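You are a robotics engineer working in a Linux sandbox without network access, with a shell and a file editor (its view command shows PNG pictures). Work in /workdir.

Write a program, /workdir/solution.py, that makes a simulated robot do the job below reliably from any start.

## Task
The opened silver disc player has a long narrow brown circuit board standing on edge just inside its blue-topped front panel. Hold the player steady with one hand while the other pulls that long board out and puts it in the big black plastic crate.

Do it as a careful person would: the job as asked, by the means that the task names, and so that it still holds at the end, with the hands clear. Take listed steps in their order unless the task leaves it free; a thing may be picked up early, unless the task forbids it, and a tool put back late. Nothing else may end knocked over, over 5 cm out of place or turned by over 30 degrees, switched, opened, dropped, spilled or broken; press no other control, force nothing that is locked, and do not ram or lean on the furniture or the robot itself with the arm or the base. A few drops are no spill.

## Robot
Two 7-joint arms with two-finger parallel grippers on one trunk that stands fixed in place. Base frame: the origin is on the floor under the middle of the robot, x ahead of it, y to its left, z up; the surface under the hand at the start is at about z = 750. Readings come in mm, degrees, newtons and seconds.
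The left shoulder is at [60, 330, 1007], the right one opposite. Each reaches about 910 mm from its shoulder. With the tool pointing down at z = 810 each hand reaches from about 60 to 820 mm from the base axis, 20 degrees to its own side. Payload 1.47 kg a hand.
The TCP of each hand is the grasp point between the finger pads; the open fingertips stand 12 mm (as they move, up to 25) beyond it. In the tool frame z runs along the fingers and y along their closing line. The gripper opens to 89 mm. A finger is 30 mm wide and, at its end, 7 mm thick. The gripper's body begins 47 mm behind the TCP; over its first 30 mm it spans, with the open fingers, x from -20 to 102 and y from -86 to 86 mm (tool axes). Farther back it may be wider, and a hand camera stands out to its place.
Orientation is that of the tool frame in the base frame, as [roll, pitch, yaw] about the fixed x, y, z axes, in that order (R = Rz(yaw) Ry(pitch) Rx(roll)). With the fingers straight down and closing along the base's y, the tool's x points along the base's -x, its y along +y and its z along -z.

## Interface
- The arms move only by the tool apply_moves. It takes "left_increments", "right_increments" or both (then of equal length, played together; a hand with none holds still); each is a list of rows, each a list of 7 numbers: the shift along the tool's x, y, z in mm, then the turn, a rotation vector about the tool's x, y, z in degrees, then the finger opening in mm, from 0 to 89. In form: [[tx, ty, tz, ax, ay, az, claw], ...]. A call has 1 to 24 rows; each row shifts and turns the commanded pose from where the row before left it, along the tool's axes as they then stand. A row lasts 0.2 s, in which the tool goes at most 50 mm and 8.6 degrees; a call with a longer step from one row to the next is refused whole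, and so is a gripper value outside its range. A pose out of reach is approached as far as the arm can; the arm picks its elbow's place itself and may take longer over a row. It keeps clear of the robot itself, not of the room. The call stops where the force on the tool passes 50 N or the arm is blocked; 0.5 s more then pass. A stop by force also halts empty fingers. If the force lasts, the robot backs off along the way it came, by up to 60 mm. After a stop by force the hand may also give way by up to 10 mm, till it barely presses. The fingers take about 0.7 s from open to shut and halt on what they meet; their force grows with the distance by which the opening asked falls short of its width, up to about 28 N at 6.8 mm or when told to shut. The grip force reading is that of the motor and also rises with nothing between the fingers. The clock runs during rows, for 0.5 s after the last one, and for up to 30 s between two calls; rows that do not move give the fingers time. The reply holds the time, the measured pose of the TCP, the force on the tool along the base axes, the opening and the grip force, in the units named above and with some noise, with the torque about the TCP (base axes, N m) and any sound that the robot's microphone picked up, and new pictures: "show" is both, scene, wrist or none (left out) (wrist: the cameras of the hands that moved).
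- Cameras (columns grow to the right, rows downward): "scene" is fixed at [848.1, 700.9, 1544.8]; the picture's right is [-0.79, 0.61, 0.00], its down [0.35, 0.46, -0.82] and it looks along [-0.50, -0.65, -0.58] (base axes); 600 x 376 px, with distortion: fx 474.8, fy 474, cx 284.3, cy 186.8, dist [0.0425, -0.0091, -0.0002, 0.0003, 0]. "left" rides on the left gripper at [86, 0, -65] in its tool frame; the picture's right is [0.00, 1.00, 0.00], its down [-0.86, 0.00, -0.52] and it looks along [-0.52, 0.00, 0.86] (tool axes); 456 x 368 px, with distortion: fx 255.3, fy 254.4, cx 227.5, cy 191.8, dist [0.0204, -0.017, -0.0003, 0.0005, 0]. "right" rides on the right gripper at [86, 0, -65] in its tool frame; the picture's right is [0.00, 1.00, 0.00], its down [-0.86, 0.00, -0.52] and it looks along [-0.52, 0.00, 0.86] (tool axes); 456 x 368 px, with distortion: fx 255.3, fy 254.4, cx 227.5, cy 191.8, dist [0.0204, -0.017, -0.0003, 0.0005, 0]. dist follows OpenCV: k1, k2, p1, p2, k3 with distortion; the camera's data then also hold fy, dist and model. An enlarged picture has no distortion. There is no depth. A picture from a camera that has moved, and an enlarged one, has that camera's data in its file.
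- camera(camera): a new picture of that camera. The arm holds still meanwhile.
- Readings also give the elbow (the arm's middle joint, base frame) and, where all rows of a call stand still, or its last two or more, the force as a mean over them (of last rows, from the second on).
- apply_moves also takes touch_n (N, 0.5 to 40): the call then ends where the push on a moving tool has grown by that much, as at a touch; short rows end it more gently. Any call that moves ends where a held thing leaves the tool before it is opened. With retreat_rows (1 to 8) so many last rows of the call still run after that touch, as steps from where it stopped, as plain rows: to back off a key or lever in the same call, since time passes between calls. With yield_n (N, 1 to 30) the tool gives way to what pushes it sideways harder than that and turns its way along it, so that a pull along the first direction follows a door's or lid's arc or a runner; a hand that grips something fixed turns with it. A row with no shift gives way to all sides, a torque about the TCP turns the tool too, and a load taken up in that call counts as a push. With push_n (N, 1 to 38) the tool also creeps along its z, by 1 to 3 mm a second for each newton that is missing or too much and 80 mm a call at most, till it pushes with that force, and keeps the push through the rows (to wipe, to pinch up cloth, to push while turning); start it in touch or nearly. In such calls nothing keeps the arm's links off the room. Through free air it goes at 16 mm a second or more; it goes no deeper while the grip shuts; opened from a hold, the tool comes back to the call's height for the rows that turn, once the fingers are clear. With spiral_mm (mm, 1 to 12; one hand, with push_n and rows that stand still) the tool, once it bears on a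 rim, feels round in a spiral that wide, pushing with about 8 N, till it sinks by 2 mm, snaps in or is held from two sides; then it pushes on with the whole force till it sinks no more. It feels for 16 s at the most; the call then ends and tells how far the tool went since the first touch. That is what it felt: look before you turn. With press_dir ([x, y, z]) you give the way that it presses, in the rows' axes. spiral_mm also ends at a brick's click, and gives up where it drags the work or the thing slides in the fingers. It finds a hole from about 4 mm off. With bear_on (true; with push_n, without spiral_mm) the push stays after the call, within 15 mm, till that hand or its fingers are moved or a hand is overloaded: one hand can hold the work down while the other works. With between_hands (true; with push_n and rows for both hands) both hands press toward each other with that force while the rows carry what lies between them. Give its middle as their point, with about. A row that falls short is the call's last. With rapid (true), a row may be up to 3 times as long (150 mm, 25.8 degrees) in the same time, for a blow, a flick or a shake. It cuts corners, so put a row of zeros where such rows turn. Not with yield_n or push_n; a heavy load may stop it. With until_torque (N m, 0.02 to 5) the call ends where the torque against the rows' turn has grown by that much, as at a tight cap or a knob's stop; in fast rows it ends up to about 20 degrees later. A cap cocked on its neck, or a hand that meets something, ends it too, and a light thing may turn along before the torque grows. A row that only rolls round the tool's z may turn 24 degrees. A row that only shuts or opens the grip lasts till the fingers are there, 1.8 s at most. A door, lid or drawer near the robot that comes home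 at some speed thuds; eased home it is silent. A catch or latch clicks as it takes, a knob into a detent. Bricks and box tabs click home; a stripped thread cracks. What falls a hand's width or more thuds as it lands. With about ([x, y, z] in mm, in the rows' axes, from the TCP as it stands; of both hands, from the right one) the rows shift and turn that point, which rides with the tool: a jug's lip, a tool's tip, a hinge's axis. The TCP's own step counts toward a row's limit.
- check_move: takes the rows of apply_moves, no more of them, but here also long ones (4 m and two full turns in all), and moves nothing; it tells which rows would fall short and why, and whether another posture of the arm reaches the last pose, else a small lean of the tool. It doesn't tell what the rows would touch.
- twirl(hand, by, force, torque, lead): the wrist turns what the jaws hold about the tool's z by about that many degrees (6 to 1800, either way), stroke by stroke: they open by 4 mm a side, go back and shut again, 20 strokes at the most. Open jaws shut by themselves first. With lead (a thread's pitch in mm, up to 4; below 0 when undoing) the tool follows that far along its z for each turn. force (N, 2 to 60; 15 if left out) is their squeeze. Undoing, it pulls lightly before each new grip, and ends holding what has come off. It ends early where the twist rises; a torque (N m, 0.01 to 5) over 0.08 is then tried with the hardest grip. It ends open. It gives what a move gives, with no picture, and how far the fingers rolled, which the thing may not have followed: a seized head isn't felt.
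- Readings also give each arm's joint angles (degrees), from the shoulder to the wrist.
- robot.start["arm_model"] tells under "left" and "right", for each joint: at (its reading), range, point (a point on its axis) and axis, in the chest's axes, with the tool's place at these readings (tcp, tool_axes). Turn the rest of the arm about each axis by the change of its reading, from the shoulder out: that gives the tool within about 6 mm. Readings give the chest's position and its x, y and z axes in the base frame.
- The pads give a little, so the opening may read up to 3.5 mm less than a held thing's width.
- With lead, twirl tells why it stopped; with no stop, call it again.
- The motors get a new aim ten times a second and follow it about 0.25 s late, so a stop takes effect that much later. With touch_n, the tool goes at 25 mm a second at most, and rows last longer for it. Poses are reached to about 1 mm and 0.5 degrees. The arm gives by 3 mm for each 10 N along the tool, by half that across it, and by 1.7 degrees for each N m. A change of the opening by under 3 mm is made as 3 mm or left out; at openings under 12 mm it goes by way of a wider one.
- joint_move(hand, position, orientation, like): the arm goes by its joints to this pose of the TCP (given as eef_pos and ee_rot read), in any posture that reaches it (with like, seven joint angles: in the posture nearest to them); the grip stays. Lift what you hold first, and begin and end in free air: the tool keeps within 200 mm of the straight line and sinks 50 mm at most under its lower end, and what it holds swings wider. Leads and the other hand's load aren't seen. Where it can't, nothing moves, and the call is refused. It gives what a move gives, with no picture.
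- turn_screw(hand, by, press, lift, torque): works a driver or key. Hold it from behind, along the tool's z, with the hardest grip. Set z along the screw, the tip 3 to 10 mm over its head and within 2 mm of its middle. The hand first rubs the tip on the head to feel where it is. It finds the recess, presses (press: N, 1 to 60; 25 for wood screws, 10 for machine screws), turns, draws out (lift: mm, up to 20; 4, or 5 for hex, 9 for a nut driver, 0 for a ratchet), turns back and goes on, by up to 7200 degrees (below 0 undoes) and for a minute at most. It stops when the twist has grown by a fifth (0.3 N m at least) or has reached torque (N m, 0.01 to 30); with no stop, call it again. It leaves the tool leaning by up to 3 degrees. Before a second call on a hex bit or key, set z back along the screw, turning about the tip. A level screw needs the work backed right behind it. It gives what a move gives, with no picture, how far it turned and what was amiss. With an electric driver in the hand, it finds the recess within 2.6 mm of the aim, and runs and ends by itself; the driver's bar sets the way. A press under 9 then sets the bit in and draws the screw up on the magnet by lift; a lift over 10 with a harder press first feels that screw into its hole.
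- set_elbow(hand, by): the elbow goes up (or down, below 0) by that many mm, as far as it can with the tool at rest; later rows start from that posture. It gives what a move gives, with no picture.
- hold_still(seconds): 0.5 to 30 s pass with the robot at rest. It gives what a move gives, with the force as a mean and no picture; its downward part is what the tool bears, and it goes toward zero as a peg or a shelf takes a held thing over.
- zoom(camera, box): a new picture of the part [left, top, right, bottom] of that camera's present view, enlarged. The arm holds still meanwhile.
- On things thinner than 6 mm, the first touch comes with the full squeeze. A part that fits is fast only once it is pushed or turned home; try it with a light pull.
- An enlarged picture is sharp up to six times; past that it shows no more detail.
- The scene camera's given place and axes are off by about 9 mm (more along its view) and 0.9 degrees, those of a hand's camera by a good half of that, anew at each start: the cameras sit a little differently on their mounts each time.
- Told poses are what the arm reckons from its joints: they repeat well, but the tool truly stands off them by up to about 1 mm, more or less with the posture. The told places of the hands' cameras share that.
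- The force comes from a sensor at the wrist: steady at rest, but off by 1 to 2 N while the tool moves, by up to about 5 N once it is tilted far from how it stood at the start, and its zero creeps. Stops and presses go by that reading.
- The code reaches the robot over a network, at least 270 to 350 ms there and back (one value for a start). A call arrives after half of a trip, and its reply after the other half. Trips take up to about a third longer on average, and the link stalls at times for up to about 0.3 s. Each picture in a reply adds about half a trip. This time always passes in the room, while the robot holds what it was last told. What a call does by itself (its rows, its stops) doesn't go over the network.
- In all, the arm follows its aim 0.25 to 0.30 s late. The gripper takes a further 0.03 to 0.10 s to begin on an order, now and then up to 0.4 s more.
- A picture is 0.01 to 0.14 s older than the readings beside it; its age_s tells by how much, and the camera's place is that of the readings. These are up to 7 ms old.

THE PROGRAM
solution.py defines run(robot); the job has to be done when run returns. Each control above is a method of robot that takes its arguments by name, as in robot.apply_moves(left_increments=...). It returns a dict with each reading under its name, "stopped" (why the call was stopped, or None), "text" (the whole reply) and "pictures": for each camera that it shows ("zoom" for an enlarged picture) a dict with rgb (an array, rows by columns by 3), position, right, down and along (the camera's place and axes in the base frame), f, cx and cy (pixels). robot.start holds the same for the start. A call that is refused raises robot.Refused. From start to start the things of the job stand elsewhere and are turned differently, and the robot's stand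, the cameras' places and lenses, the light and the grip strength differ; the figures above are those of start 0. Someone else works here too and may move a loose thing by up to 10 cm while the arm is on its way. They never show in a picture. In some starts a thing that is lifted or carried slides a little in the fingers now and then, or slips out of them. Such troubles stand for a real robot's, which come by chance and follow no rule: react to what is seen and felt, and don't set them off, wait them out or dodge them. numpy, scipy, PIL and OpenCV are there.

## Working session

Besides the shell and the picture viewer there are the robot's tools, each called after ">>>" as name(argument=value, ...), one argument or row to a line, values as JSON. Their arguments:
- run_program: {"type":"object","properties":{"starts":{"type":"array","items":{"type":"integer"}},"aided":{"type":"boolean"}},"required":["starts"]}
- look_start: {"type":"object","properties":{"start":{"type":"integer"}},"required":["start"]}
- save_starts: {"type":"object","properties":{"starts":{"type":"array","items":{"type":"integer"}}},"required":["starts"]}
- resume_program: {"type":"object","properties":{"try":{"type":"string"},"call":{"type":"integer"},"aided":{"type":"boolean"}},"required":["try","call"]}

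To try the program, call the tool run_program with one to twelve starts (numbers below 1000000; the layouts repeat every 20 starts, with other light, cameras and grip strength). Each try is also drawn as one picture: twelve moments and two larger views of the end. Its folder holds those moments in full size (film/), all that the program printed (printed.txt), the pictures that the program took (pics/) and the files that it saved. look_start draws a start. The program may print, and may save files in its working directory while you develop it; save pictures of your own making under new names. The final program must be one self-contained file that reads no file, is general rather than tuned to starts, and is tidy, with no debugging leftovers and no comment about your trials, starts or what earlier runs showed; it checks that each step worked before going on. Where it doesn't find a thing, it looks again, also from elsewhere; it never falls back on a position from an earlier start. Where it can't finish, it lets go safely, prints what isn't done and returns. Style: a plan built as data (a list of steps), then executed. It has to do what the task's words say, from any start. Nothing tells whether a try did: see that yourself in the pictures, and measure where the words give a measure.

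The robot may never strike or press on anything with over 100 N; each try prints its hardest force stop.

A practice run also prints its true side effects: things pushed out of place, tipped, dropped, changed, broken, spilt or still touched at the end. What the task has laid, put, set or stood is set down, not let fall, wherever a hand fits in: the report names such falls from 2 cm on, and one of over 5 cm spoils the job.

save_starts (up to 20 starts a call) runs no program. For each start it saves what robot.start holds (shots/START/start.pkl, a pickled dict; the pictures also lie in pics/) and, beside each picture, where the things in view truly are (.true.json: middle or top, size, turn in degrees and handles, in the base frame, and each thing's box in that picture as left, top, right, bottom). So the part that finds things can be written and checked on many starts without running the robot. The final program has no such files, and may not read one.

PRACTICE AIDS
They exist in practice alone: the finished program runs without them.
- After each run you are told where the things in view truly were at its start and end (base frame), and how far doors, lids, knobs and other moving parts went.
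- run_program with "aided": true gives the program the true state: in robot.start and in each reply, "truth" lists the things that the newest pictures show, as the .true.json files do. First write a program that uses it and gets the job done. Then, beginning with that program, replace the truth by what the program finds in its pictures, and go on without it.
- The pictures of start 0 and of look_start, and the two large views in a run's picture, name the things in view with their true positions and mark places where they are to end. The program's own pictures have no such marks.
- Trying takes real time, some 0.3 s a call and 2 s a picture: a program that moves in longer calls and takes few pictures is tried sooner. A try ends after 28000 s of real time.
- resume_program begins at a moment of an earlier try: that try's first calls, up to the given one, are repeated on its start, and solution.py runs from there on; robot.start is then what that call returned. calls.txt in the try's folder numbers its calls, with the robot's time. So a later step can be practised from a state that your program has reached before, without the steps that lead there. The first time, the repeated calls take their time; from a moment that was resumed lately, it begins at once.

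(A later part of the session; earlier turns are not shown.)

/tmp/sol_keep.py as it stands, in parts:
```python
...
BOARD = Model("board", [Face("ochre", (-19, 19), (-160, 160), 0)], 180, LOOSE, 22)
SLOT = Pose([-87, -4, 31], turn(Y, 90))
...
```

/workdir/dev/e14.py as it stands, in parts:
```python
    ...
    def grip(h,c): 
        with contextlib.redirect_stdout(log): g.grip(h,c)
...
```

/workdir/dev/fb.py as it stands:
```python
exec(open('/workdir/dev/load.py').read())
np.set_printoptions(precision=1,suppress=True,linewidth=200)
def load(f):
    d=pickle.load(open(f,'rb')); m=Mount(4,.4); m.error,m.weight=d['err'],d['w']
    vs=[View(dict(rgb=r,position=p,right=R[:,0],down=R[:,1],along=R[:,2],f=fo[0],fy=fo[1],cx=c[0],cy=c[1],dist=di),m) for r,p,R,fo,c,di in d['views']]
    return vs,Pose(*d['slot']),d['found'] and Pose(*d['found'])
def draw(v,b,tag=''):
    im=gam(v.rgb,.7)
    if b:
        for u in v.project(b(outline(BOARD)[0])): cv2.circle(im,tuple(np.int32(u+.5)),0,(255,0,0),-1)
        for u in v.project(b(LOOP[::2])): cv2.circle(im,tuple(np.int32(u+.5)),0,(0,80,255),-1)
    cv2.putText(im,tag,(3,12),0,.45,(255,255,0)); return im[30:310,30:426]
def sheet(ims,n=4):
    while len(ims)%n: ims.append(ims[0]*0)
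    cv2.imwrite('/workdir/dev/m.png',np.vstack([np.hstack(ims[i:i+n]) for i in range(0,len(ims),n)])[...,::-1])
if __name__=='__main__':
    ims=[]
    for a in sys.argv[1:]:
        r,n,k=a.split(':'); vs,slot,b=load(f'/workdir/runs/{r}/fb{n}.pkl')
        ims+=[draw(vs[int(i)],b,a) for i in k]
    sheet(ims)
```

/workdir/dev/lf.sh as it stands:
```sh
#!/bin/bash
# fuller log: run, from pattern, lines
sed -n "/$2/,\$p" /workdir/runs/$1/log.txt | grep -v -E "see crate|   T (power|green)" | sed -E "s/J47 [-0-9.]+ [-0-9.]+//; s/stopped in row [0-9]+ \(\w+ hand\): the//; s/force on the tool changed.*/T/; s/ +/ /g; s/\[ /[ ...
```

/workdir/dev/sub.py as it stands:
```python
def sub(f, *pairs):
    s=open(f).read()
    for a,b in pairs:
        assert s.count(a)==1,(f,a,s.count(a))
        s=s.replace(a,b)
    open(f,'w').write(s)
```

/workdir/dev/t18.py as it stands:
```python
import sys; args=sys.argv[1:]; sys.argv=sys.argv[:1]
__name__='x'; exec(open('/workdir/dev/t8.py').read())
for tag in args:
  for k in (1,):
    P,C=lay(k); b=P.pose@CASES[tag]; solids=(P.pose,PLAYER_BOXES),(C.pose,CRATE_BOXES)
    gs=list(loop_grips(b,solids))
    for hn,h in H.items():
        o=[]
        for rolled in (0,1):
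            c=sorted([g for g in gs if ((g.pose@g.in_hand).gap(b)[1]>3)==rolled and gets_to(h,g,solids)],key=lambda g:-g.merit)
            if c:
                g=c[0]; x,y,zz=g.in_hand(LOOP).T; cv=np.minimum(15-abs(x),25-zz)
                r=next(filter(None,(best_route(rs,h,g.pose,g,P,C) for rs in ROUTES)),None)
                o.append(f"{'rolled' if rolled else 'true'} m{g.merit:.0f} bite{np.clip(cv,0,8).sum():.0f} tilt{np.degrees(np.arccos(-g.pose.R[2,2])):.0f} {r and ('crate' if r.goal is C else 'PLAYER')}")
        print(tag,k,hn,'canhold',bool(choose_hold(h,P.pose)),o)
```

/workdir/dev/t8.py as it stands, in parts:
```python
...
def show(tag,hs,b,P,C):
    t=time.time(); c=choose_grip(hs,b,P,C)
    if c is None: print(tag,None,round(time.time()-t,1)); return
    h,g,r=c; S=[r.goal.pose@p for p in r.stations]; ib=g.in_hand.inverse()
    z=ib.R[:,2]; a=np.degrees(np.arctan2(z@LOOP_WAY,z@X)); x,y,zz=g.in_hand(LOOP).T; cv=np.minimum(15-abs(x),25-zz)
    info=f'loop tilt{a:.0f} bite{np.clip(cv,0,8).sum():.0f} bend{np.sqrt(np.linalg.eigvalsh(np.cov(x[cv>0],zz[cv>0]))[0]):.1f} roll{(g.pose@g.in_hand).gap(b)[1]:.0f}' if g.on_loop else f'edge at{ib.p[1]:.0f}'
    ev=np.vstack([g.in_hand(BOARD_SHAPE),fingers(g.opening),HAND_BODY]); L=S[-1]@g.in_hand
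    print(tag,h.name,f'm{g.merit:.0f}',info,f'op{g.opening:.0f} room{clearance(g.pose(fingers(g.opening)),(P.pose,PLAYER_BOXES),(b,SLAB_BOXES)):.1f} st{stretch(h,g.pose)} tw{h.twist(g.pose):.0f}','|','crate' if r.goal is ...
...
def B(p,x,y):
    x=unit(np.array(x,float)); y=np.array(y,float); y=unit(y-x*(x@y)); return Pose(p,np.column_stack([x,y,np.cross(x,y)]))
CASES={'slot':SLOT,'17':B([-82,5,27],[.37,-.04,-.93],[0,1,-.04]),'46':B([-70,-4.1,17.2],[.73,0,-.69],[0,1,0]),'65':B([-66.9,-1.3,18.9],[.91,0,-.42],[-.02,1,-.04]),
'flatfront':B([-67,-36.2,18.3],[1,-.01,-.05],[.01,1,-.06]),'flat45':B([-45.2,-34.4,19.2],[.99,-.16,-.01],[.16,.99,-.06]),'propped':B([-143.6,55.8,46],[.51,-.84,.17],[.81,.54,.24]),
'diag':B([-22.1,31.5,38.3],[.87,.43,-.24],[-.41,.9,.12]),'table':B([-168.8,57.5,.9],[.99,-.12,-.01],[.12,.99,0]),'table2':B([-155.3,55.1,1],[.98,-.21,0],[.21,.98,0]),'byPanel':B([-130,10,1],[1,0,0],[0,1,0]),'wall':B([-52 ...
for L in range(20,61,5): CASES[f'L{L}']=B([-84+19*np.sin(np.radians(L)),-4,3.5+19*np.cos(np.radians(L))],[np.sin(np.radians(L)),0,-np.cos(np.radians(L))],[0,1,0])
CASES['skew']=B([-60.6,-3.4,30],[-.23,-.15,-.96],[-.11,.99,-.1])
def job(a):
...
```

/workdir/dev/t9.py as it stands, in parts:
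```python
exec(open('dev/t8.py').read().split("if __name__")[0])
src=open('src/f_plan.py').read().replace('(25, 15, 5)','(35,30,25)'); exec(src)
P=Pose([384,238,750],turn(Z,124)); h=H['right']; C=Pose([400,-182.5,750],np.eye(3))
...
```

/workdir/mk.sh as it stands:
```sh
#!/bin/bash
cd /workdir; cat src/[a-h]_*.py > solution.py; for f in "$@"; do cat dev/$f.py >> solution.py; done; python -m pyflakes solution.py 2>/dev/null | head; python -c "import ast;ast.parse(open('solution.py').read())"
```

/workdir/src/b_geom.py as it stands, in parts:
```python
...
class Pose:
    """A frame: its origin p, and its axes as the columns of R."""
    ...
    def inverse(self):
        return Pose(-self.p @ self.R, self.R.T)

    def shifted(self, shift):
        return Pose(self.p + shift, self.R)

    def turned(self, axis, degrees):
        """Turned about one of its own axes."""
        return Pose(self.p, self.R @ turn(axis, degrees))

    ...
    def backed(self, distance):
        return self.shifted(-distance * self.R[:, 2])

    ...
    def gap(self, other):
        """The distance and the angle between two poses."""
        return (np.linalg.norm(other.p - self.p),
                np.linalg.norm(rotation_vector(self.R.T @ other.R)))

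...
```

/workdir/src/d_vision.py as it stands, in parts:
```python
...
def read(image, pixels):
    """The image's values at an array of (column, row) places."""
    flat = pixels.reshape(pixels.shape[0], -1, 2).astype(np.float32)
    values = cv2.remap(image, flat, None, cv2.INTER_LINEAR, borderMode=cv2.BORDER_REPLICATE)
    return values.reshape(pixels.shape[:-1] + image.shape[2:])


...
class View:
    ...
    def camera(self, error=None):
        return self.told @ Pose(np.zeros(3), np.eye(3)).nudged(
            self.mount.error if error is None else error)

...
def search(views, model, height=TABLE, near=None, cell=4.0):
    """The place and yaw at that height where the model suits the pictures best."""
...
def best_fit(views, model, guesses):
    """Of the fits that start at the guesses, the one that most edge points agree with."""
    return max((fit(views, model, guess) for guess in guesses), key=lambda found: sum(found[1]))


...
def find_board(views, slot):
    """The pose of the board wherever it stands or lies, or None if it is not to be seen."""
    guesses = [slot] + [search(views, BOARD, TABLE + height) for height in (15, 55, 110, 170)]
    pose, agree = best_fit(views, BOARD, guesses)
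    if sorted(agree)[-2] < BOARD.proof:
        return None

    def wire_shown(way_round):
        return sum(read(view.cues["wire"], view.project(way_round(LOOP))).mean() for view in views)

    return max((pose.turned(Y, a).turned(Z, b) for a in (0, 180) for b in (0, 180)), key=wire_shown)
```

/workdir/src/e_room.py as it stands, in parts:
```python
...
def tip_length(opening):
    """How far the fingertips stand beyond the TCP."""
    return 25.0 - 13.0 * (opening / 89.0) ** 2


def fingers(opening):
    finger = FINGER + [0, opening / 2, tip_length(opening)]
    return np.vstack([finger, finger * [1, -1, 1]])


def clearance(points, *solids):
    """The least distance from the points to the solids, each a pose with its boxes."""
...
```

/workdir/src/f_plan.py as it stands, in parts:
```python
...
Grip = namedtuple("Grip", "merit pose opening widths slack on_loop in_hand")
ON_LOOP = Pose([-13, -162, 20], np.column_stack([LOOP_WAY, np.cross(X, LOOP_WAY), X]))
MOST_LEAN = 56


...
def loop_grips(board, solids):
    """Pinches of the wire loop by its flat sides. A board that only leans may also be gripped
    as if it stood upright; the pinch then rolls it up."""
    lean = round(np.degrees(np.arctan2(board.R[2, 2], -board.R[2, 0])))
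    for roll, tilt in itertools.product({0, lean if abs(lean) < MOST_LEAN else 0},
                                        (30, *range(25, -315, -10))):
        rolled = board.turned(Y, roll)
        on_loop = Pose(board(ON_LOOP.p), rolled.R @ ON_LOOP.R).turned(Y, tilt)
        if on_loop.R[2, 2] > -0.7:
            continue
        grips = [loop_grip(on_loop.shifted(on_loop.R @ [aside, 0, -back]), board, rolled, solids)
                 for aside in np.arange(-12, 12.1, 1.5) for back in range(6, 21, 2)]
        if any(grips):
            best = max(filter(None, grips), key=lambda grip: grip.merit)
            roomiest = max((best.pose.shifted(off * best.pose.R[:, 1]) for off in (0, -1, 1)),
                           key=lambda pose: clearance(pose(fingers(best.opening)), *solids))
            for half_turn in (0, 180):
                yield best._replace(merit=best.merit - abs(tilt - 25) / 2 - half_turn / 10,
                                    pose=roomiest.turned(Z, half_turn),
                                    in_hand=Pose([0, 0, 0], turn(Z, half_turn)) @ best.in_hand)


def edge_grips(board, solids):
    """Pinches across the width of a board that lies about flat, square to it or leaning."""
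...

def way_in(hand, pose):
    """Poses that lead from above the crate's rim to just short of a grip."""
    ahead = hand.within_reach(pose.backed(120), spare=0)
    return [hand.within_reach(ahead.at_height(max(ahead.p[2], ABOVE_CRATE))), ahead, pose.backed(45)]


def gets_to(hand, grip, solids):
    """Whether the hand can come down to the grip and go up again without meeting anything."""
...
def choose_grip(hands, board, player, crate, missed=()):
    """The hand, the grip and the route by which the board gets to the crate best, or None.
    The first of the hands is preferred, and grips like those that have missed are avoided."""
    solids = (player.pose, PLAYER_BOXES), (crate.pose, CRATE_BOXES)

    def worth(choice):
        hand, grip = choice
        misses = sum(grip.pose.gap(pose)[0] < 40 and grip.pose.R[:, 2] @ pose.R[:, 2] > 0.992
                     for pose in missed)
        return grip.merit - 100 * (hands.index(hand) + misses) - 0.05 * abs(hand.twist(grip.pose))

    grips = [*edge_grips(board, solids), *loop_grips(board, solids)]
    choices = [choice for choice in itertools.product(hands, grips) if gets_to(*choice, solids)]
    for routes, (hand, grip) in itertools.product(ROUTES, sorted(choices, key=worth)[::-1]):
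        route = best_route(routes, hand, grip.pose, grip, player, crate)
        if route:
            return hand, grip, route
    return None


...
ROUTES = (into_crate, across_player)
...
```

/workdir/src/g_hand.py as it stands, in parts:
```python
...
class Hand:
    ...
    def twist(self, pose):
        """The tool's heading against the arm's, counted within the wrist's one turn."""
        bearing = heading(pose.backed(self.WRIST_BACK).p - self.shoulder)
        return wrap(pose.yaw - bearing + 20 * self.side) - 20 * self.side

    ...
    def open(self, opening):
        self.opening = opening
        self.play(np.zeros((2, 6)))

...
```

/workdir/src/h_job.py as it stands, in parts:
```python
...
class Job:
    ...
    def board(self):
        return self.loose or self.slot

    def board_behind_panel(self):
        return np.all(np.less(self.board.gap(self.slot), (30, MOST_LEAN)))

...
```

```bash
cd /workdir && cp -r src old/src_v5 && cat dev/sub.py && python - <<'EOF'
exec(open('/workdir/dev/sub.py').read())
sub('src/d_vision.py',
("""    pose, agree = best_fit(views, BOARD, guesses)
    if sorted""","""    rough, _ = best_fit(views, BOARD, guesses)
    pose, agree = best_fit(views, BOARD, [rough.shifted(-lower * Z) for lower in (0, 15, 30)])
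    if sorted"""))
sub('src/f_plan.py',
("MOST_LEAN = 56\n","MOST_ROLL = 28\n"),
("""    \"\"\"Pinches of the wire loop by its flat sides. A board that only leans may also be gripped
    as if it stood upright; the pinch then rolls it up.\"\"\"""","""    \"\"\"Pinches of the wire loop by its flat sides. A board that leans a little may also be
    gripped as if it stood upright; the pinch then rolls it up.\"\"\""""),
("abs(lean) < MOST_LEAN","abs(lean) < MOST_ROLL"),
("def way_in(hand, pose):","""def face_grips(board, solids):
    \"\"\"Pinches of the faces of a board that stands on edge with room on both sides.\"\"\"
    upright = board if board.R[2, 0] < 0 else board.turned(Z, 180)
    if upright.R[2, 0] > -np.cos(np.radians(50)):
        return
    for along, half_turn in itertools.product(range(-120, 121, 30), (0, 180)):
        on_edge = Pose(upright([-19, along, 0]), np.roll(upright.R, -1, axis=1)).turned(Z, half_turn)
        grips = []
        for opening, depth in itertools.product((14.0, 20.0), (12, 20)):
            pose = on_edge.backed(tip_length(opening) - depth)
            room = clearance(pose(fingers(opening)), *solids)
            if room > 2:
                merit = 270 + opening + depth + 3 * min(room, 8) - abs(along) / 3
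                grips.append(Grip(merit, pose, opening, (0.5, 5), depth - 8, False,
                                  pose.inverse() @ board))
        yield from sorted(grips, key=lambda grip: grip.merit)[-1:]


def way_in(hand, pose):"""),
("grips = [*edge_grips(board, solids), *loop_grips(board, solids)]","grips = [grip for kind in (edge_grips, face_grips, loop_grips) for grip in kind(board, solids)]"))
sub('src/h_job.py',("(30, MOST_LEAN)","(30, 56)"))
EOF
cat > dev/t21.py <<'EOF'
import sys; args=sys.argv[1:]; sys.argv=sys.argv[:1]
__name__='x'; exec(open('/workdir/dev/fb.py').read())
import glob
def desc(b,slot):
    if b is None: return 'None'
    q=SLOT@slot.inverse()@b; x=q.R[:,0]
    return f'{q.p.round()} l{np.degrees(np.arctan2(x[0],-x[2])):.0f} y{(q.R[:,1]).round(2).tolist()}'
for a in args:
  for f in sorted(glob.glob(f'/workdir/runs/{a}/fb*.pkl')):
    vs,slot,b=load(f)
    if b is None: continue
    n=find_board(vs,slot)
    if n is None or max(n.gap(b))>4: print(f[14:],desc(b,slot),'->',desc(n,slot))
EOF
python dev/t21.py 036_start9 &
python - <<'EOF'
import re
s=open('/workdir/dev/t8.py').read()
s=s.replace("f'edge at{ib.p[1]:.0f}'","f'w{g.widths[0]} at{ib.p[1]:.0f}'").replace("CASES['skew']=B([-60.6,-3.4,30],[-.23,-.15,-.96],[-.11,.99,-.1])","CASES['skew']=B([-60.9,-3.8,27],[-.24,-.05,-.96],[-.1,.99,-.03]); CASES['h36']=B([-77,29,44],[.59,.07,-.81],[0,1,.09]); CASES['h37']=B([-65,19,43],[.6,.03,-.8],[.07,.99,.09])")
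open('/workdir/dev/t8.py','w').write(s)
EOF
wait; python dev/t8.py skew h36 h37 46 L30 slot
```

```text
def sub(f, *pairs):
    s=open(f).read()
    for a,b in pairs:
        assert s.count(a)==1,(f,a,s.count(a))
        s=s.replace(a,b)
    open(f,'w').write(s)
036_start9/fb1.pkl [-61.  -2.  39.] l-14 y[-0.11, 0.99, -0.13] -> [-61.  -4.  25.] l-14 y[-0.1, 0.99, -0.05]
036_start9/fb11.pkl [-57.  -5.  60.] l-177 y[-0.1, 0.98, -0.15] -> [-55.  -6.  26.] l2 y[-0.11, 0.99, -0.03]
036_start9/fb12.pkl [-60.  -4.  40.] l-13 y[-0.11, 0.98, -0.16] -> [-61.  -4.  26.] l-14 y[-0.1, 0.99, -0.02]
036_start9/fb13.pkl [-60.  -4.  41.] l-13 y[-0.11, 0.98, -0.16] -> [-61.  -4.  27.] l-14 y[-0.1, 0.99, -0.02]
036_start9/fb14.pkl [-61.  -3.  36.] l-14 y[-0.11, 0.99, -0.13] -> [-61.  -4.  28.] l-15 y[-0.1, 0.99, -0.03]
036_start9/fb19.pkl [-60.  -3.  41.] l-14 y[-0.11, 0.98, -0.16] -> [-61.  -4.  27.] l-14 y[-0.1, 0.99, -0.02]
036_start9/fb20.pkl [-60.  -4.  37.] l-14 y[-0.11, 0.98, -0.14] -> [-61.  -4.  27.] l-14 y[-0.1, 0.99, -0.02]
036_start9/fb4.pkl [-58.  -1.  58.] l-177 y[-0.1, 0.98, -0.15] -> [-55.  -8.  26.] l2 y[-0.11, 0.99, -0.02]
036_start9/fb5.pkl [-60.  -3.  44.] l167 y[-0.11, 0.98, -0.18] -> [-61.  -4.  28.] l-15 y[-0.1, 0.99, -0.02]
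036_start9/fb6.pkl [-61.  -3.  36.] l-14 y[-0.11, 0.99, -0.13] -> [-61.  -4.  27.] l-14 y[-0.1, 0.99, -0.02]
036_start9/fb7.pkl [-61.  -3.  36.] l-14 y[-0.11, 0.99, -0.12] -> [-61.  -4.  27.] l-14 y[-0.1, 0.99, -0.02]
036_start9/fb8.pkl [-61.  -3.  37.] l-13 y[-0.11, 0.99, -0.13] -> [-61.  -4.  27.] l-14 y[-0.1, 0.99, -0.02]
L0 skew right m307 w0.5 at30 op14 room4.3 st612 tw-21 | crate tw1 st428 lean-2 46 6s
L1 skew right m326 w0.5 at0 op14 room6.0 st529 tw-19 | crate tw12 st388 lean-2 46 6s
L2 skew right m326 w0.5 at0 op14 room6.0 st573 tw-21 | crate tw4 st401 lean-2 46 6s
L0 h36 left m47 loop tilt5 bite47 bend1.1 roll0 op14 room1.6 st571 tw-89 | crate tw74 st455 lean12 9 5s
L1 h36 right m47 loop tilt5 bite47 bend1.1 roll0 op14 room1.6 st628 tw-138 | crate tw-106 st522 lean24 12 3s
L2 h36 left m47 loop tilt5 bite47 bend1.1 roll0 op14 room1.6 st539 tw-83 | crate tw82 st464 lean12 9 4s
L0 h37 left m65 loop tilt-5 bite69 bend1.1 roll0 op14 room1.6 st572 tw-92 | crate tw74 st445 lean13 8 4s
L1 h37 left m65 loop tilt-5 bite69 bend1.1 roll0 op14 room1.6 st552 tw-82 | crate tw84 st496 lean13 8 4s
L2 h37 left m65 loop tilt-5 bite69 bend1.1 roll0 op14 room1.6 st536 tw-86 | crate tw82 st458 lean13 8 4s
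L0 46 left m109 loop tilt-55 bite82 bend1.7 roll0 op14 room2.5 st586 tw97 | PLAYER tw57 st555 lean71 11 5s
L1 46 left m109 loop tilt-55 bite82 bend1.7 roll0 op14 room2.5 st530 tw106 | PLAYER tw67 st577 lean71 11 5s
L2 46 left m109 loop tilt-55 bite82 bend1.7 roll0 op14 room2.5 st531 tw101 | PLAYER tw63 st545 lean71 11 5s
L0 L30 left m44 loop tilt5 bite33 bend0.7 roll0 op14 room1.2 st560 tw93 | crate tw-45 st542 lean6 9 4s
L1 L30 left m39 loop tilt-5 bite40 bend0.5 roll0 op14 room2.6 st533 tw-77 | crate tw84 st515 lean6 9 4s
L2 L30 left m39 loop tilt-5 bite40 bend0.5 roll0 op14 room2.6 st519 tw-81 | crate tw-53 st641 lean6 10 4s
L0 slot left m166 loop tilt25 bite99 bend2.1 roll0 op14 room2.3 st480 tw99 | crate tw-48 st449 lean12 17 3s
L1 slot right m166 loop tilt25 bite99 bend2.1 roll0 op14 room2.3 st599 tw45 | crate tw75 st467 lean12 17 3s
L2 slot right m166 loop tilt25 bite99 bend2.1 roll0 op14 room2.3 st634 tw42 | crate tw69 st471 lean12 17 3s
```

```bash
cd /workdir && python - <<'EOF'
exec(open('/workdir/dev/sub.py').read())
sub('src/f_plan.py',
("""    The first of the hands is preferred, and grips like those that have missed are avoided.\"\"\"""",
"""    The first of the hands and of the routes is preferred; grips that have missed are avoided.\"\"\""""),
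("""        hand, grip = choice
""","""        hand, grip, routes = choice
"""),
("""        return grip.merit - 100 * (hands.index(hand) + misses) - 0.05 * abs(hand.twist(grip.pose))
""","""        return (grip.merit - 100 * misses - 50 * (hands.index(hand) + ROUTES.index(routes))
                - 0.05 * abs(hand.twist(grip.pose)))
"""),
("""    choices = [choice for choice in itertools.product(hands, grips) if gets_to(*choice, solids)]
    for routes, (hand, grip) in itertools.product(ROUTES, sorted(choices, key=worth)[::-1]):
""","""    choices = [(hand, grip, routes) for hand, grip in itertools.product(hands, grips)
               if gets_to(hand, grip, solids) for routes in ROUTES]
    for hand, grip, routes in sorted(choices, key=worth, reverse=True):
"""))
EOF
python dev/t8.py slot 17 L25 L30 L40 46 65 h36 h37 flatfront flat45 propped diag table table2 byPanel wall | cut -c1-130 | sed -E 's/ op[0-9]+//; s/ st[0-9]+//g; s/ tw-?[0-9]+//g'; python dev/t18.py h36 h37
```

```text
L0 slot left m166 loop tilt25 bite99 bend2.1 roll0 room2.3 | crate lean12 17 3s
L1 slot right m166 loop tilt25 bite99 bend2.1 roll0 room2.3 | crate lean12 17 3s
L2 slot right m166 loop tilt25 bite99 bend2.1 roll0 room2.3 | crate lean12 17 3s
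L0 17 left m192 loop tilt25 bite111 bend2.4 roll22 room3.7 | crate lean12 17 6s
L1 17 right m192 loop tilt25 bite111 bend2.4 roll22 room3.7 | crate lean12 17 6s
L2 17 right m192 loop tilt25 bite111 bend2.4 roll22 room3.7 | crate lean12 17 6s
L0 L25 left m153 loop tilt15 bite87 bend1.7 roll25 room3.1 | crate lean-12 13 5s
L1 L25 right m153 loop tilt15 bite87 bend1.7 roll25 room3.1 | crate lean0 14 5s
L2 L25 right m149 loop tilt30 bite96 bend2.1 roll25 room1.4 | crate lean-0 19 5s
L0 L30 left m103 loop tilt-55 bite88 bend1.8 roll0 room1.5 | PLAYER lean54 27 5s
L1 L30 left m103 loop tilt-55 bite88 bend1.8 roll0 room1.5 | PLAYER lean54 27 5s
L2 L30 left m103 loop tilt-55 bite88 bend1.8 roll0 room1.5 | PLAYER lean54 27 6s
L0 L40 left m100 loop tilt-55 bite82 bend1.7 roll0 room2.0 | PLAYER lean64 12 5s
L1 L40 left m100 loop tilt-55 bite82 bend1.7 roll0 room2.0 | PLAYER lean64 12 5s
L2 L40 left m100 loop tilt-55 bite82 bend1.7 roll0 room2.0 | PLAYER lean64 12 5s
L0 46 left m109 loop tilt-55 bite82 bend1.7 roll0 room2.5 | PLAYER lean71 11 5s
L1 46 left m109 loop tilt-55 bite82 bend1.7 roll0 room2.5 | PLAYER lean71 11 5s
L2 46 left m109 loop tilt-55 bite82 bend1.7 roll0 room2.5 | PLAYER lean71 11 5s
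L0 65 left m120 loop tilt-85 bite96 bend1.9 roll0 room3.5 | PLAYER lean89 18 5s
L1 65 left m120 loop tilt-85 bite96 bend1.9 roll0 room3.5 | PLAYER lean89 18 5s
L2 65 left m120 loop tilt-85 bite96 bend1.9 roll0 room3.5 | PLAYER lean89 18 5s
L0 h36 left m123 loop tilt-25 bite84 bend1.3 roll0 room3.2 | PLAYER lean60 112 6s
L1 h36 right m47 loop tilt5 bite47 bend1.1 roll0 room1.6 | crate lean24 12 4s
L2 h36 left m123 loop tilt-25 bite84 bend1.3 roll0 room3.2 | PLAYER lean60 10 5s
L0 h37 left m123 loop tilt-25 bite84 bend1.3 roll0 room3.2 | PLAYER lean61 12 5s
L1 h37 left m123 loop tilt-25 bite84 bend1.3 roll0 room3.2 | PLAYER lean61 12 5s
L2 h37 left m123 loop tilt-25 bite84 bend1.3 roll0 room3.2 | PLAYER lean61 12 5s
L0 flatfront left m105 loop tilt-105 bite100 bend1.6 roll0 room4.4 | PLAYER lean87 28 4s
L1 flatfront left m125 loop tilt-85 bite99 bend2.0 roll0 room3.7 | PLAYER lean87 17 4s
L2 flatfront left m125 loop tilt-85 bite99 bend2.0 roll0 room3.7 | PLAYER lean87 17 4s
L0 flat45 right m363 w33 at30 room5.0 | crate lean65 39 4s
L1 flat45 right m366 w33 at0 room2.7 | crate lean77 39 4s
L2 flat45 right m366 w33 at0 room2.7 | crate lean77 39 4s
L0 propped right m373 w33 at-0 room5.5 | crate lean80 38 3s
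L1 propped right m373 w33 at-0 room5.5 | crate lean80 38 3s
L2 propped right m373 w33 at-0 room5.5 | crate lean80 38 3s
L0 diag right m363 w33 at30 room5.5 | crate lean88 39 3s
L1 diag right m373 w33 at0 room5.5 | crate lean88 39 3s
L2 diag right m373 w33 at0 room5.5 | crate lean88 39 3s
L0 table right m369 w33 at-0 room3.5 | crate lean77 38 4s
L1 table right m369 w33 at0 room3.5 | crate lean77 38 4s
L2 table right m369 w33 at0 room3.5 | crate lean77 38 5s
L0 table2 right m349 w33 at-60 room3.5 | crate lean89 38 4s
L1 table2 right m349 w33 at-60 room3.5 | crate lean89 38 4s
L2 table2 right m349 w33 at-60 room3.5 | crate lean89 38 4s
L0 byPanel left m103 loop tilt-105 bite103 bend1.7 roll0 room2.8 | PLAYER lean89 24 4s
L1 byPanel left m131 loop tilt-85 bite100 bend2.2 roll0 room3.4 | PLAYER lean89 13 4s
L2 byPanel left m131 loop tilt-85 bite100 bend2.2 roll0 room3.4 | PLAYER lean89 13 4s
L0 wall left m310 w33 at-90 room1.2 | crate lean80 27 4s
L1 wall right m310 w33 at-90 room1.2 | crate lean80 28 3s
L2 wall left m310 w33 at-90 room1.2 | crate lean80 27 4s

h36 1 left canhold True ['true m123 bite84 tilt25 PLAYER']
h36 1 right canhold True ['true m65 bite47 tilt40 PLAYER']
h37 1 left canhold True ['true m123 bite84 tilt25 PLAYER']
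h37 1 right canhold True []
```

```bash
cd /workdir && ./mk.sh trace drop seed
```

```text
(no output)
```

>>> run_program(
  starts=[1,9],
  aided=true,
)

```text
start 1: the program ran to its end; ended at 441 s after 195 calls; force stops 0; side effects: none; picture: runs/037_start1/film.png
truly, at the start (base frame, mm): opened disc player middle [384.0, 188.0, 778.0], turned 124.0 degrees; long front panel board middle [433.0, 130.0, 781.0], turned 124.0 degrees; plastic crate middle [400.0, -233.0, 835.0], turned 180.0 degrees; medium transformer middle [630.0, -180.0, 774.0], turned 105.0 degrees; red wiring loom middle [334.0, 249.0, 772.0]
truly, at the end (base frame, mm): opened disc player middle [388.0, 190.0, 778.0], turned 124.0 degrees; long front panel board middle [403.0, -235.0, 775.0], turned 129.0 degrees; plastic crate middle [400.0, -233.0, 835.0], turned -180.0 degrees; tied cable bundle middle [390.0, 480.0, 756.0], turned 115.0 degrees; adapter cover middle [530.0, -510.0, 787.0], turned 102.0 degrees; wall adapter middle [525.0, -519.0, 761.0], turned 102.0 degrees; dusty circuit board middle [390.0, -690.0, 757.0], turned 87.0 degrees; fan rotor middle [550.0, -650.0, 763.0], turned to 0.0 degrees (shut 0.0, open 360.0); cooling fan middle [550.0, -650.0, 762.0], turned 90.0 degrees; red wiring loom middle [338.0, 250.0, 772.0]
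truly, parts that move: fan rotor turns from 0 (shut) to 360 (open) degrees: 0 at the start, 0 to 0 on the way, 0 at the end
dropped at 222 [ 550.2  223.3 1028.3]
Could not lift the board: forced.
Could not see the board in the crate: it lies elsewhere.
Could not pull the board out: the board does not come free.
Could not see the board in the crate: it lies elsewhere.
Could not see the board in the crate: it lies elsewhere.
Done: the board lies in the crate.

start 9: the program ran to its end; ended at 223 s after 103 calls; force stops 0; side effects: none; picture: runs/037_start9/film.png
truly, at the start (base frame, mm): opened disc player middle [384.0, 188.0, 778.0], turned 124.0 degrees; long front panel board middle [433.0, 130.0, 781.0], turned 124.0 degrees; plastic crate middle [400.0, -233.0, 835.0], turned 180.0 degrees
truly, at the end (base frame, mm): opened disc player middle [388.0, 192.0, 778.0], turned 125.0 degrees; long front panel board middle [427.0, 140.0, 779.0], turned 126.0 degrees; plastic crate middle [400.0, -233.0, 835.0], turned 180.0 degrees; white loom plug middle [282.0, 180.0, 770.0], turned 125.0 degrees; green logic board middle [285.0, 129.0, 766.0], turned 125.0 degrees; red wiring loom middle [338.0, 252.0, 772.0]; power supply board middle [477.0, 265.0, 772.0], turned 125.0 degrees; adapter cover middle [672.0, 66.0, 787.0], turned 85.0 degrees; wall adapter middle [665.0, 59.0, 761.0], turned 85.0 degrees; video tape mechanism middle [733.0, 452.0, 807.0], turned 99.0 degrees; tied cable bundle middle [390.0, 480.0, 756.0], turned 115.0 degrees; video recorder chassis middle [863.0, 472.0, 874.0], turned 99.0 degrees; slim hard drive middle [906.0, 129.0, 788.0], turned -133.0 degrees
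truly, parts that move: fan rotor turns from 0 (shut) to 360 (open) degrees: 0 at the start, 0 to 0 on the way, 0 at the end
dropped at 46 [556.3 230.1 853.9]
Could not pull the board out: forced.
Could not see the board in the crate: it lies elsewhere.
Could not pull the board out: the board does not come free.
Could not let go: the right hand did not get where it was sent.
Could not let go: the right hand did not get where it was sent.
Could not let go: the right hand did not get where it was sent.
Could not let go: the right hand did not get where it was sent.
Could not let go: the right hand did not get where it was sent.
Could not let go and move clear: the right hand did not get where it was sent.
Not done: let go; find the board again; move the hands clear; see the board in the crate
```

```bash
cd /workdir && dev/lf.sh 037_start9 "^find the board" 62 150
```

```text
find the board again
 108.3 r 6 [448. 97.8 1018.3] [-180. -28. 124.2] F [-0.1 -0.3 1.1] w 88.7 
 110.5 r 4 [388. 187.5 1004.3] [179.9 -2.9 124.1] F [0.2 0.2 -0.2] w 88.7 
 114.2 r 12 [473.5 159.5 1011.6] [-179.7 -8.6 44.1] F [0. 0.5 -0.1] w 88.7 
 see disc player True (([383.2, 188.4, 750.1]), 124.1) 8 
 board [423.4 131.4 767. ] in player [-69.7 -1.3 16.9] x [0.74, 0.0, -0.68] y [0.0, 1.0, 0.0] [44, 45, 43]
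 T opened d [384.0, 189.0, 778.0] 124.0 0
 TRUE [424.0, 139.0, 775.0] 124.0 46 est [421.9 139.8 774.1] 48
move the hands clear
 120.1 l 1 [349.9 520.1 1119.7] [-179.9 -0.2 -45.1] F [-0.3 0.2 -0.2] w 20.1 
 125.7 r 18 [348.2 -520.4 1120.5] [-179.8 -0.3 44.8] F [0. 0.3 0.3] w 88.7 
see the board in the crate
 !! Setback('it lies elsewhere')
share the work between the hands
hold the player
 137.5 r 19 [385.6 190.4 1002.8] [179.7 -21. 44.9] F [-0.1 1.6 0. ] w 88.7 
 see disc player True (([383.3, 188.5, 750.1]), 124.1) 9 
 141.3 r 5 [223.4 202.7 1002.3] [180. -0.4 34.2] F [0. 0.4 0.1] w 20.4 
 see disc player True (([383.4, 188.7, 750.3]), 124.1) 10 
 144.8 r 7 [222.2 201.9 861.2] [-179.9 0.3 34.2] F [-0.3 -0.1 -0.2] w 20.4 
 147.5 r 2 t4 [223. 202.4 812.4] [-179.9 0.3 34.2] F [-0.3 0.1 0.1] w 20.4 
 151.0 r 12 y1 [222.7 202.3 812.5] [180. 0.1 34. ] F [-0.6 0.1 -0.2] w 2.0 
 152.2 r 2 [222.7 202.4 812.5] [179.9 0.1 34. ] F [-0.4 -3.1 6.1] w 2.0 
measure where the board is
 157.8 l 22 [425.5 104.9 1019.4] [-180. -27.9 91.8] F [0.2 0.2 0. ] w 88.4 
 159.9 l 4 [421.1 212.2 1006.1] [-179.8 -3. 90.9] F [-0.3 -0.1 0.1] w 88.4 
 162.8 l 8 [464.4 170.5 1013.9] [-179.9 -9.2 44.1] F [-0.3 -0.1 0. ] w 88.4 
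 see disc player True (([383.4, 187.6, 749.7]), 124.0) 11 
 see disc player True (([383.4, 187.5, 749.9]), 124.2) 12 
 see disc player True (([383.3, 187.4, 749.9]), 124.1) 13 
grip the board
 174.2 l 15 [606.7 265.4 914.4] [-154. 13.1 103.9] F [-0.4 -0.1 0.2] w 88.7 
 see disc player True (([383. , 187.7, 749.9]), 124.1) 14 [4.1 -0.5 -4.1 0.2 0. 0. ]
 177.1 l 3 [578.8 242.7 848.3] [-154.1 12.5 104. ] F [0. -0.1 -0.2] w 13.3 
 179.7 l 2 t3 [561.3 227.7 809. ] [-154. 12.4 103.5] F [-0.3 -0.1 -0.1] w 13.6 
 183.2 l 12 y1 [562.7 227.4 809.2] [-154.6 12.5 103. ] F [0. -0.7 -0.1] w 4.8 
 grip left 84 [561.6 229.1 808.3] 14 disc player
pull the board out
 184.8 l 4 [562.3 227.9 812.6] [-154.6 13. 102.9] F [-0.5 -0.4 -5.9] w 4.8 
 186.4 l 4 [561.9 228.2 818.7] [-154.7 13.1 102.7] F [-1.2 -0.7 -7.3] w 5.1 
 188.1 l 4 [562.5 227.3 824.5] [-154.8 13.1 102.4] F [-2. -0.3 -7.7] w 5.1 
 189.8 l 4 [562.6 227.9 831.3] [-154.8 13. 102.2] F [-3. -0.4 -7.7] w 5.1 
 191.4 l 4 [562.5 227.9 837.8] [-154.9 13. 102.1] F [-3.1 0. -8.3] w 5.4 
 193.0 l 4 [562.4 228.7 843.4] [-154.9 13. 102.1] F [-2.9 0. -8.3] w 5.4 
 194.7 l 4 [562.1 228.4 849.5] [-154.9 13. 102. ] F [-3.1 -0.2 -8.6] w 5.4 
 196.3 l 4 [561.7 228.7 855.1] [-154.8 13. 102. ] F [-3.8 -0.1 -8.6] w 6.1 
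 198.0 l 4 [562. 228.8 860.9] [-154.8 13. 102. ] F [-4.3 -0.6 -8.8] w 6.1 
 199.6 l 4 [561.8 229. 866.7] [-154.7 13. 102. ] F [-4.5 -0.1 -8.7] w 6.1 
 !! Setback('the board does not come free')
let go
 201.5 l 3 t4 [563.4 229.7 853.9] [-155.2 13.1 102.2] F [0.2 1.4 -6.9] w 5.4 T
 202.9 l 2 [563.3 228.9 854.1] [-154.9 12.8 102.8] F [-0.2 0. -0.1] w 13.9 
 204.5 l 4 [572.2 236.2 876. ] [-154.9 12.8 102.8] F [-0.5 -0.4 -0.3] w 13.9 
 206.6 l 6 [572.2 236.5 990.4] [-154.8 12.7 102.9] F [-0.3 0. -0.3] w 13.9 
 208.0 r 2 [225.5 203.5 813. ] [179.5 0.4 34. ] F [0.3 0.7 -0.1] w 20.1 
 209.7 r 4 [224.9 203.9 838.4] [179.5 0.4 34. ] F [-0.1 -0.1 -0.3] w 20.1 
 210.9 r 3 [225.3 204.2 844.4] [179.5 0.4 34. ] F [0.4 0. 0.1] w 20.1 
 !! Setback('the right hand did not get where it was sent')
let go
 213.3 r 4 [225.1 204.1 844.4] [179.5 0.4 34. ] F [0.1 0.4 -0.2] w 20.1 
 !! Setback('the right hand did not get where it was sent')
let go
```

```bash
cd /workdir && dev/lf.sh 037_start1 "^find the board" 400 150 | sed -n '/^grip the/,$p' | head -32
```

```text
grip the board
 178.6 l 14 [613.1 243.8 914.5] [-154.8 2.9 99.2] F [0.3 0. 0.1] w 88.7 
 see disc player True (([383.7, 188.4, 749.4]), 124.0) 14 [-0. -1.3 -1.3 0.1 -0.1 -0.3]
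 181.4 l 3 [580.6 232.4 847. ] [-154.3 3.4 99.2] F [0.1 0.1 -0.4] w 13.6 
 184.0 l 2 t3 [562. 227.9 807.3] [-154.3 3.4 99.7] F [0.3 -0.1 0. ] w 13.6 
 187.5 l 12 y1 [562.3 227.4 807.2] [-154.9 3.9 98.5] F [0.3 0.2 -0.1] w 4.8 
 grip left 80 [563.2 227.8 806.3] 14 disc player
pull the board out
 189.1 l 4 [561.7 228.2 810.7] [-155. 4. 98.5] F [0.5 -0.2 -5.6] w 4.8 
 190.8 l 4 [562. 227.9 817.2] [-155.1 4.1 98.3] F [-2.3 -0.1 -6.7] w 4.8 
 192.4 l 4 [562.1 227.7 824.4] [-155.1 4.1 98.1] F [-2.6 -0.2 -7.8] w 4.8 
 194.1 l 4 [562. 228.1 830.8] [-155.1 4. 98. ] F [-2.7 -0.1 -7.5] w 4.8 
 195.7 l 4 [561.8 228.5 836.7] [-155.1 3.9 97.9] F [-2.7 -0.2 -7.9] w 4.8 
 197.3 l 4 [562.4 228. 842.2] [-155.1 3.9 97.8] F [-3.1 0.3 -8.3] w 5.1 
 199.0 l 4 [562.2 228. 848.8] [-155.1 3.9 97.8] F [-3.6 -0.1 -8.5] w 5.1 
 200.7 l 4 [562. 228.1 854.3] [-155. 4. 97.7] F [-4.4 -0.1 -8.4] w 5.1 
 202.3 l 4 [562.5 228. 860.5] [-155. 4. 97.7] F [-4.6 0.2 -8.7] w 5.1 
 204.0 l 4 [562.2 227.6 866. ] [-154.9 4. 97.7] F [-5.8 -0.3 -8.9] w 5.1 
 !! Setback('the board does not come free')
let go
 206.1 l 3 t4 [564.6 229.2 845.2] [-155.2 4.2 98. ] F [1.3 0.3 -6.7] w 4.8 T
 207.5 l 2 [564. 228.5 845.2] [-154.7 4.1 98.4] F [0.2 0.1 -0.1] w 13.9 
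 209.2 l 4 [574.8 232. 867.4] [-154.7 4.1 98.4] F [0.1 0.2 -0.1] w 13.9 
 211.2 l 6 [574.5 230.8 990.5] [-154.8 4.2 98.4] F [0.1 0.2 -0.4] w 13.9 
 212.7 r 2 [226.7 201.6 812.1] [179.2 0. 33.9] F [-0.2 -0.1 0.4] w 20.1 
 214.3 r 4 [226.8 202.1 837.6] [179.2 0. 33.9] F [0. -0.1 0.2] w 20.1 
 215.8 r 3 [227.5 202. 879.2] [179.2 0. 33.8] F [0.1 -0.3 0.4] w 20.1 
 218.0 r 7 [171. 29.6 990. ] [-179.7 0.1 34.3] F [-0.1 0. -0.2] w 20.1 
 221.9 r 15 [349.1 -520.8 1122.2] [-179.9 0.1 44.8] F [-0.1 -0.1 0.4] w 20.1 
find the board again
 225.6 l 7 [424.5 106.6 1015.8] [179.9 -28.1 91.9] F [0.1 -0.2 -0.2] w 88.4 
 227.8 l 4 [421.9 215.9 1004.9] [-179.9 -2.7 91.6] F [0.3 0.1 -0.1] w 88.4 
```

View /workdir/runs/037_start9/film.png

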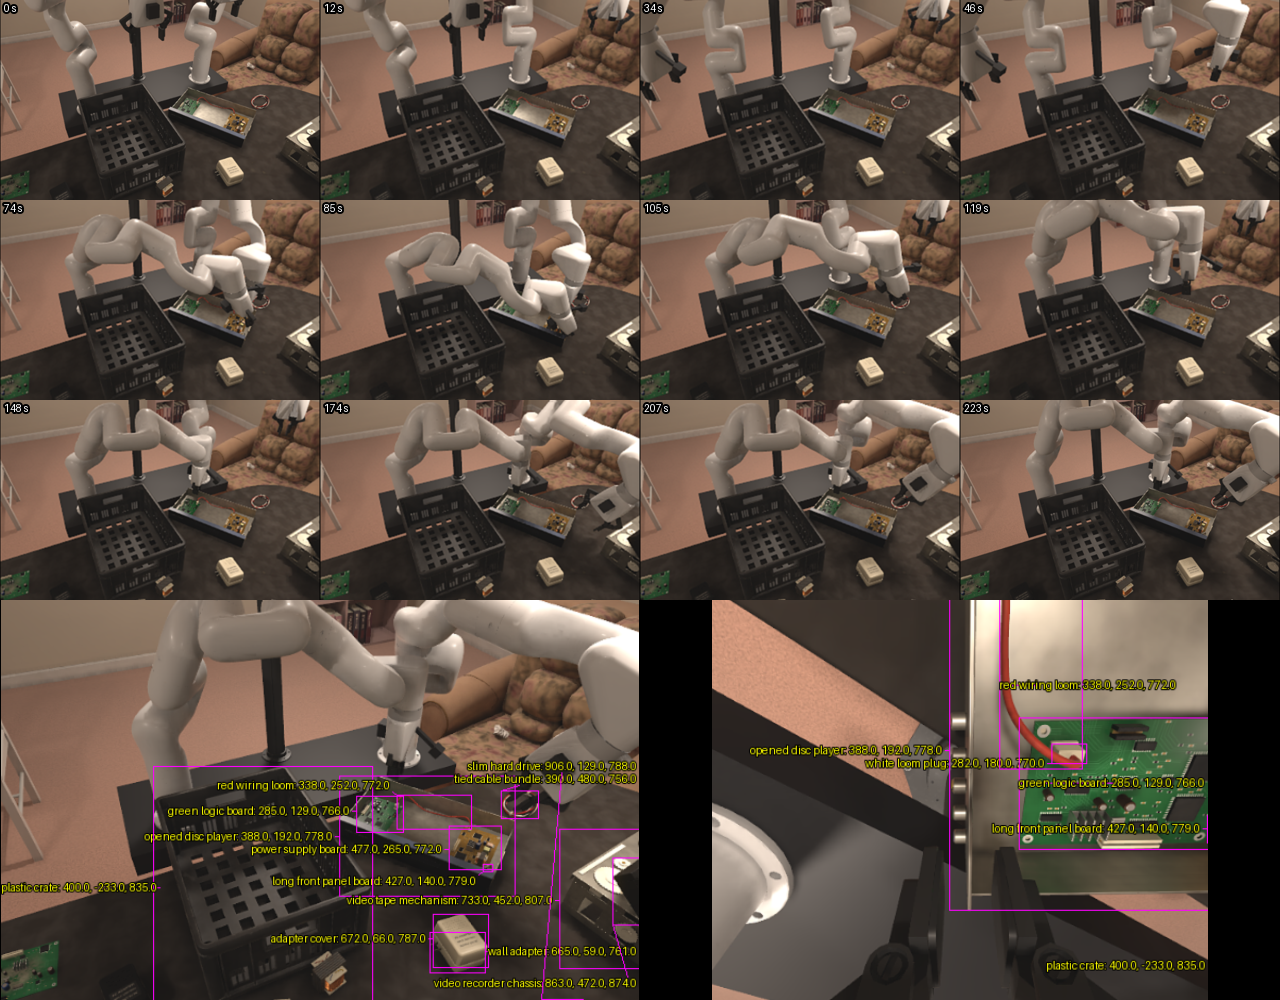

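```bash
cd /workdir && grep -E "^ +(151|208|209|210|213)\.[0-9] r" runs/037_start9/log.txt | cut -c1-260; grep -n -E " (152.2|183.2|199.6|209.7) s" runs/037_start9/calls.txt; cat dev/res.py; ls runs/037_start9/film
```

```text
   151.0 r 12 {'yield_n': 1} [222.7 202.3 812.5] [180.    0.1  34. ] F [-0.6  0.1 -0.2] w 2.0 J47 105.1 61.2  
   208.0 r 2  [225.5 203.5 813. ] [179.5   0.4  34. ] F [ 0.3  0.7 -0.1] w 20.1 J47 103.9 60.8  
   209.7 r 4  [224.9 203.9 838.4] [179.5   0.4  34. ] F [-0.1 -0.1 -0.3] w 20.1 J47 103.1 59.4  
   210.9 r 3  [225.3 204.2 844.4] [179.5   0.4  34. ] F [0.4 0.  0.1] w 20.1 J47 102.8 59.1  
   213.3 r 4  [225.1 204.1 844.4] [179.5   0.4  34. ] F [ 0.1  0.4 -0.2] w 20.1 J47 103.7 52.2  
64:64 152.2 s apply_moves
75:75 183.2 s apply_moves
85:85 199.6 s apply_moves
91:91 209.7 s apply_moves


# ---- development: resume with a loose board
_run = run
def _prep(job):
    job.worker, job.holder = job.hands[::-1]
    job.worker.opening = max(14, job.worker.width); job.worker.withdraw(ABOVE_CRATE)
    job.holder.opening = 0
    let_go_of_player(job); job.holder.move(job.holder.standby)
    find_things(job)
    raise Setback('resumed')
PLAN.insert(0, Step('prep', _prep, LOCATE))
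def run(robot):
    robot.start['arm_model'] = {'left': {'point': [[60, 330, 0]]}, 'right': {'point': [[60, -330, 0]]}}
    robot.start.setdefault('chest position', [0, 0, 1007]); robot.start.setdefault('chest axes', np.eye(3))
    _run(robot)
00_0s.png
01_12s.png
02_34s.png
03_46s.png
04_74s.png
05_85s.png
06_105s.png
07_119s.png
08_148s.png
09_174s.png
10_207s.png
11_223s.png
```

```bash
cd /workdir && python - <<'EOF'
import glob,re
for f in sorted(glob.glob('runs/0[23]*/log.txt')):
    L=open(f).read().split('\n'); last=None
    for i,l in enumerate(L):
        if '   board [' in l: last=l.split('in player')[1][:52]
        if l.startswith('pull the') and last:
            x=float(re.search(r'x \[([-0-9.]+)',last).group(1))
            if .3<x<.95 and float(last.split()[0].strip('[') or last.split()[1])<-60:
                k=[j for j in range(i-5,i) if ' w ' in L[j]]
                def s(l): 
                    m=re.match(r' *[0-9.]+ (\w) .*?\[ *([-0-9. ]+)\].*F \[([-0-9. ]+)\] w ([0-9.]+)',l); return m and f"z{m.group(2).split()[2]} F{m.group(3).split()[2]} w{m.group(4)}"
                print(f[5:-8],last[:26],L[k[-1]].split()[1],'|',' | '.join(filter(None,[s(L[j]) for j in k[-2:]+list(range(i+1,i+5))])))
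            last=None
EOF
cat > dev/x1.py <<'EOF'

def run(robot):
    r=dict(robot.start); print({k:r[k] for k in ('left_eef_pos','left_force','left_moment','right_force')})
    robot.camera(camera='left'); robot.camera(camera='right'); robot.zoom(camera='scene',box=[250,100,480,260]); robot.zoom(camera='right',box=[130,0,456,260])
    T=robot.camera(camera='left').get('truth') or []
    for t in (T['things'] if isinstance(T, dict) else T): print(t['name'],t['centre'],t.get('yaw'),t.get('tilt'))
EOF
./mk.sh x1
```

```text
022_start4  [-82.    5.2  27. ] x [0. r | z811.9 F1. w16.9 | z811.8 F0.8 w4.4 | z817.2 F0.2 w4.4 | z823.8 F0.2 w4.4 | z889. F0.1 w4.4
022_start5  [-69.8  -4.1  17.2] x [0. r | z807.9 F0. w20.4 | z813. F0.3 w4.5 | z819.1 F-1.1 w4.5 | z825.3 F-0.2 w4.5 | z870.6 F0.6 w0.0
022_start5  [-66.9  -1.3  18.9] x [0. r | z810.2 F0.2 w26.9 | z814.2 F1.4 w4.8 | z819.3 F0. w4.8 | z825.3 F-0.6 w4.8 | z892.6 F-0.1 w3.9
022_start5  [-143.6   55.8   46. ] x  r | z809.7 F-0.2 w51.5 | z809.6 F-0.1 w37.5 | z815.7 F-0.5 w37.5 | z821.9 F-0.5 w37.5 | z888.1 F-0.2 w37.5
022_start7  [-70.4  -5.4  17. ] x [0. r | z806.2 F0. w20.8 | z811.8 F0.6 w4.5 | z817.6 F-0.4 w4.5 | z824.2 F-0.7 w4.5 | z889.8 F-0.4 w4.5
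025_start2  [-76.6  28.9  43.9] x [0. r | z813.6 F0. w20.4 | z813.9 F0.1 w5.3 | z820.2 F-0.2 w5.3 | z825.6 F0.1 w4.8 | z891.6 F-0.1 w4.1
025_start6  [-64.6  18.9  43.4] x [0. r | z812.5 F0.1 w20.0 | z812.8 F0.4 w4.4 | z818.8 F-0.2 w4.4 | z824.5 F-0.2 w4.4 | z890.2 F-0.7 w3.9
027_start5  [-67.2  -1.2  18.2] x [0. l | z809.8 F-1.8 w14.3 | z809.7 F-1.8 w4.8 | z816. F-2. w4.8 | z821.8 F-2.6 w4.8 | z888.9 F-2.1 w3.6
029_start5  [-66.7  -1.5  17.7] x [0. l | z810. F-1.8 w14.3 | z809.7 F-1.6 w4.8 | z815.2 F-2.2 w4.8 | z821.8 F-2.4 w4.8 | z888.4 F-2.6 w5.6
029_start5  [-70.6  12.8  21.5] x [0. r | z809. F0.6 w20.4 | z813.3 F0.5 w4.5 | z818.8 F-0.8 w4.5 | z824.9 F-0.7 w4.5 | z890.5 F-0.7 w4.5
030_start5  [-66.3  -1.7  17.9] x [0. l | z812.7 F-1.6 w14.3 | z812.8 F-1.5 w4.8 | z818.5 F-2.5 w4.8 | z825.1 F-2.2 w4.8 | z891.4 F-2.2 w4.8
033_start0  [-70.1  -3.8  16.7] x [0. l | z802.7 F0. w21.6 | z806.6 F-0.5 w4.4 | z812.1 F-0.8 w4.4 | z818.8 F-0.9 w4.4 | z884.4 F-0.8 w4.4
036_start0  [-67.2  -5.6  20.2] x [0. l | z812.4 F0.2 w13.7 | z812.4 F0. w4.8 | z818.8 F-0.2 w4.8 | z824.7 F-0.6 w4.8 | z891.4 F-0.7 w4.8
036_start1  [-70.4  -6.7  19.1] x [0. r | z803.9 F0. w22.4 | z810.3 F0.5 w4.1 | z816.2 F-0.3 w4.1 | z821.5 F-0.3 w4.1 | z888.7 F-0.3 w4.1
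036_start4  [-82.6   3.5  27.9] x [0. r | z814.2 F1. w16.9 | z813.8 F0.9 w4.4 | z819.9 F0.3 w4.4 | z825.5 F0.5 w4.4 | z890.4 F0.2 w4.4
037_start1  [-70.4  -2.   17.8] x [0. l | z807.3 F0. w13.6 | z807.2 F-0.1 w4.8 | z810.7 F-5.6 w4.8 | z817.2 F-6.7 w4.8 | z824.4 F-7.8 w4.8 | z830.8 F-7.5 w4.8
037_start1  [-72.2  -3.1  20.9] x [0. l | z804.6 F-0.2 w14.3 | z804.6 F-0.3 w4.1 | z810.9 F-0.8 w4.1 | z817.6 F-0.8 w4.1 | z882. F-0.8 w4.1
037_start9  [-69.7  -1.3  16.9] x [0. l | z809. F-0.1 w13.6 | z809.2 F-0.1 w4.8 | z812.6 F-5.9 w4.8 | z818.7 F-7.3 w5.1 | z824.5 F-7.7 w5.1 | z831.3 F-7.7 w5.1
```

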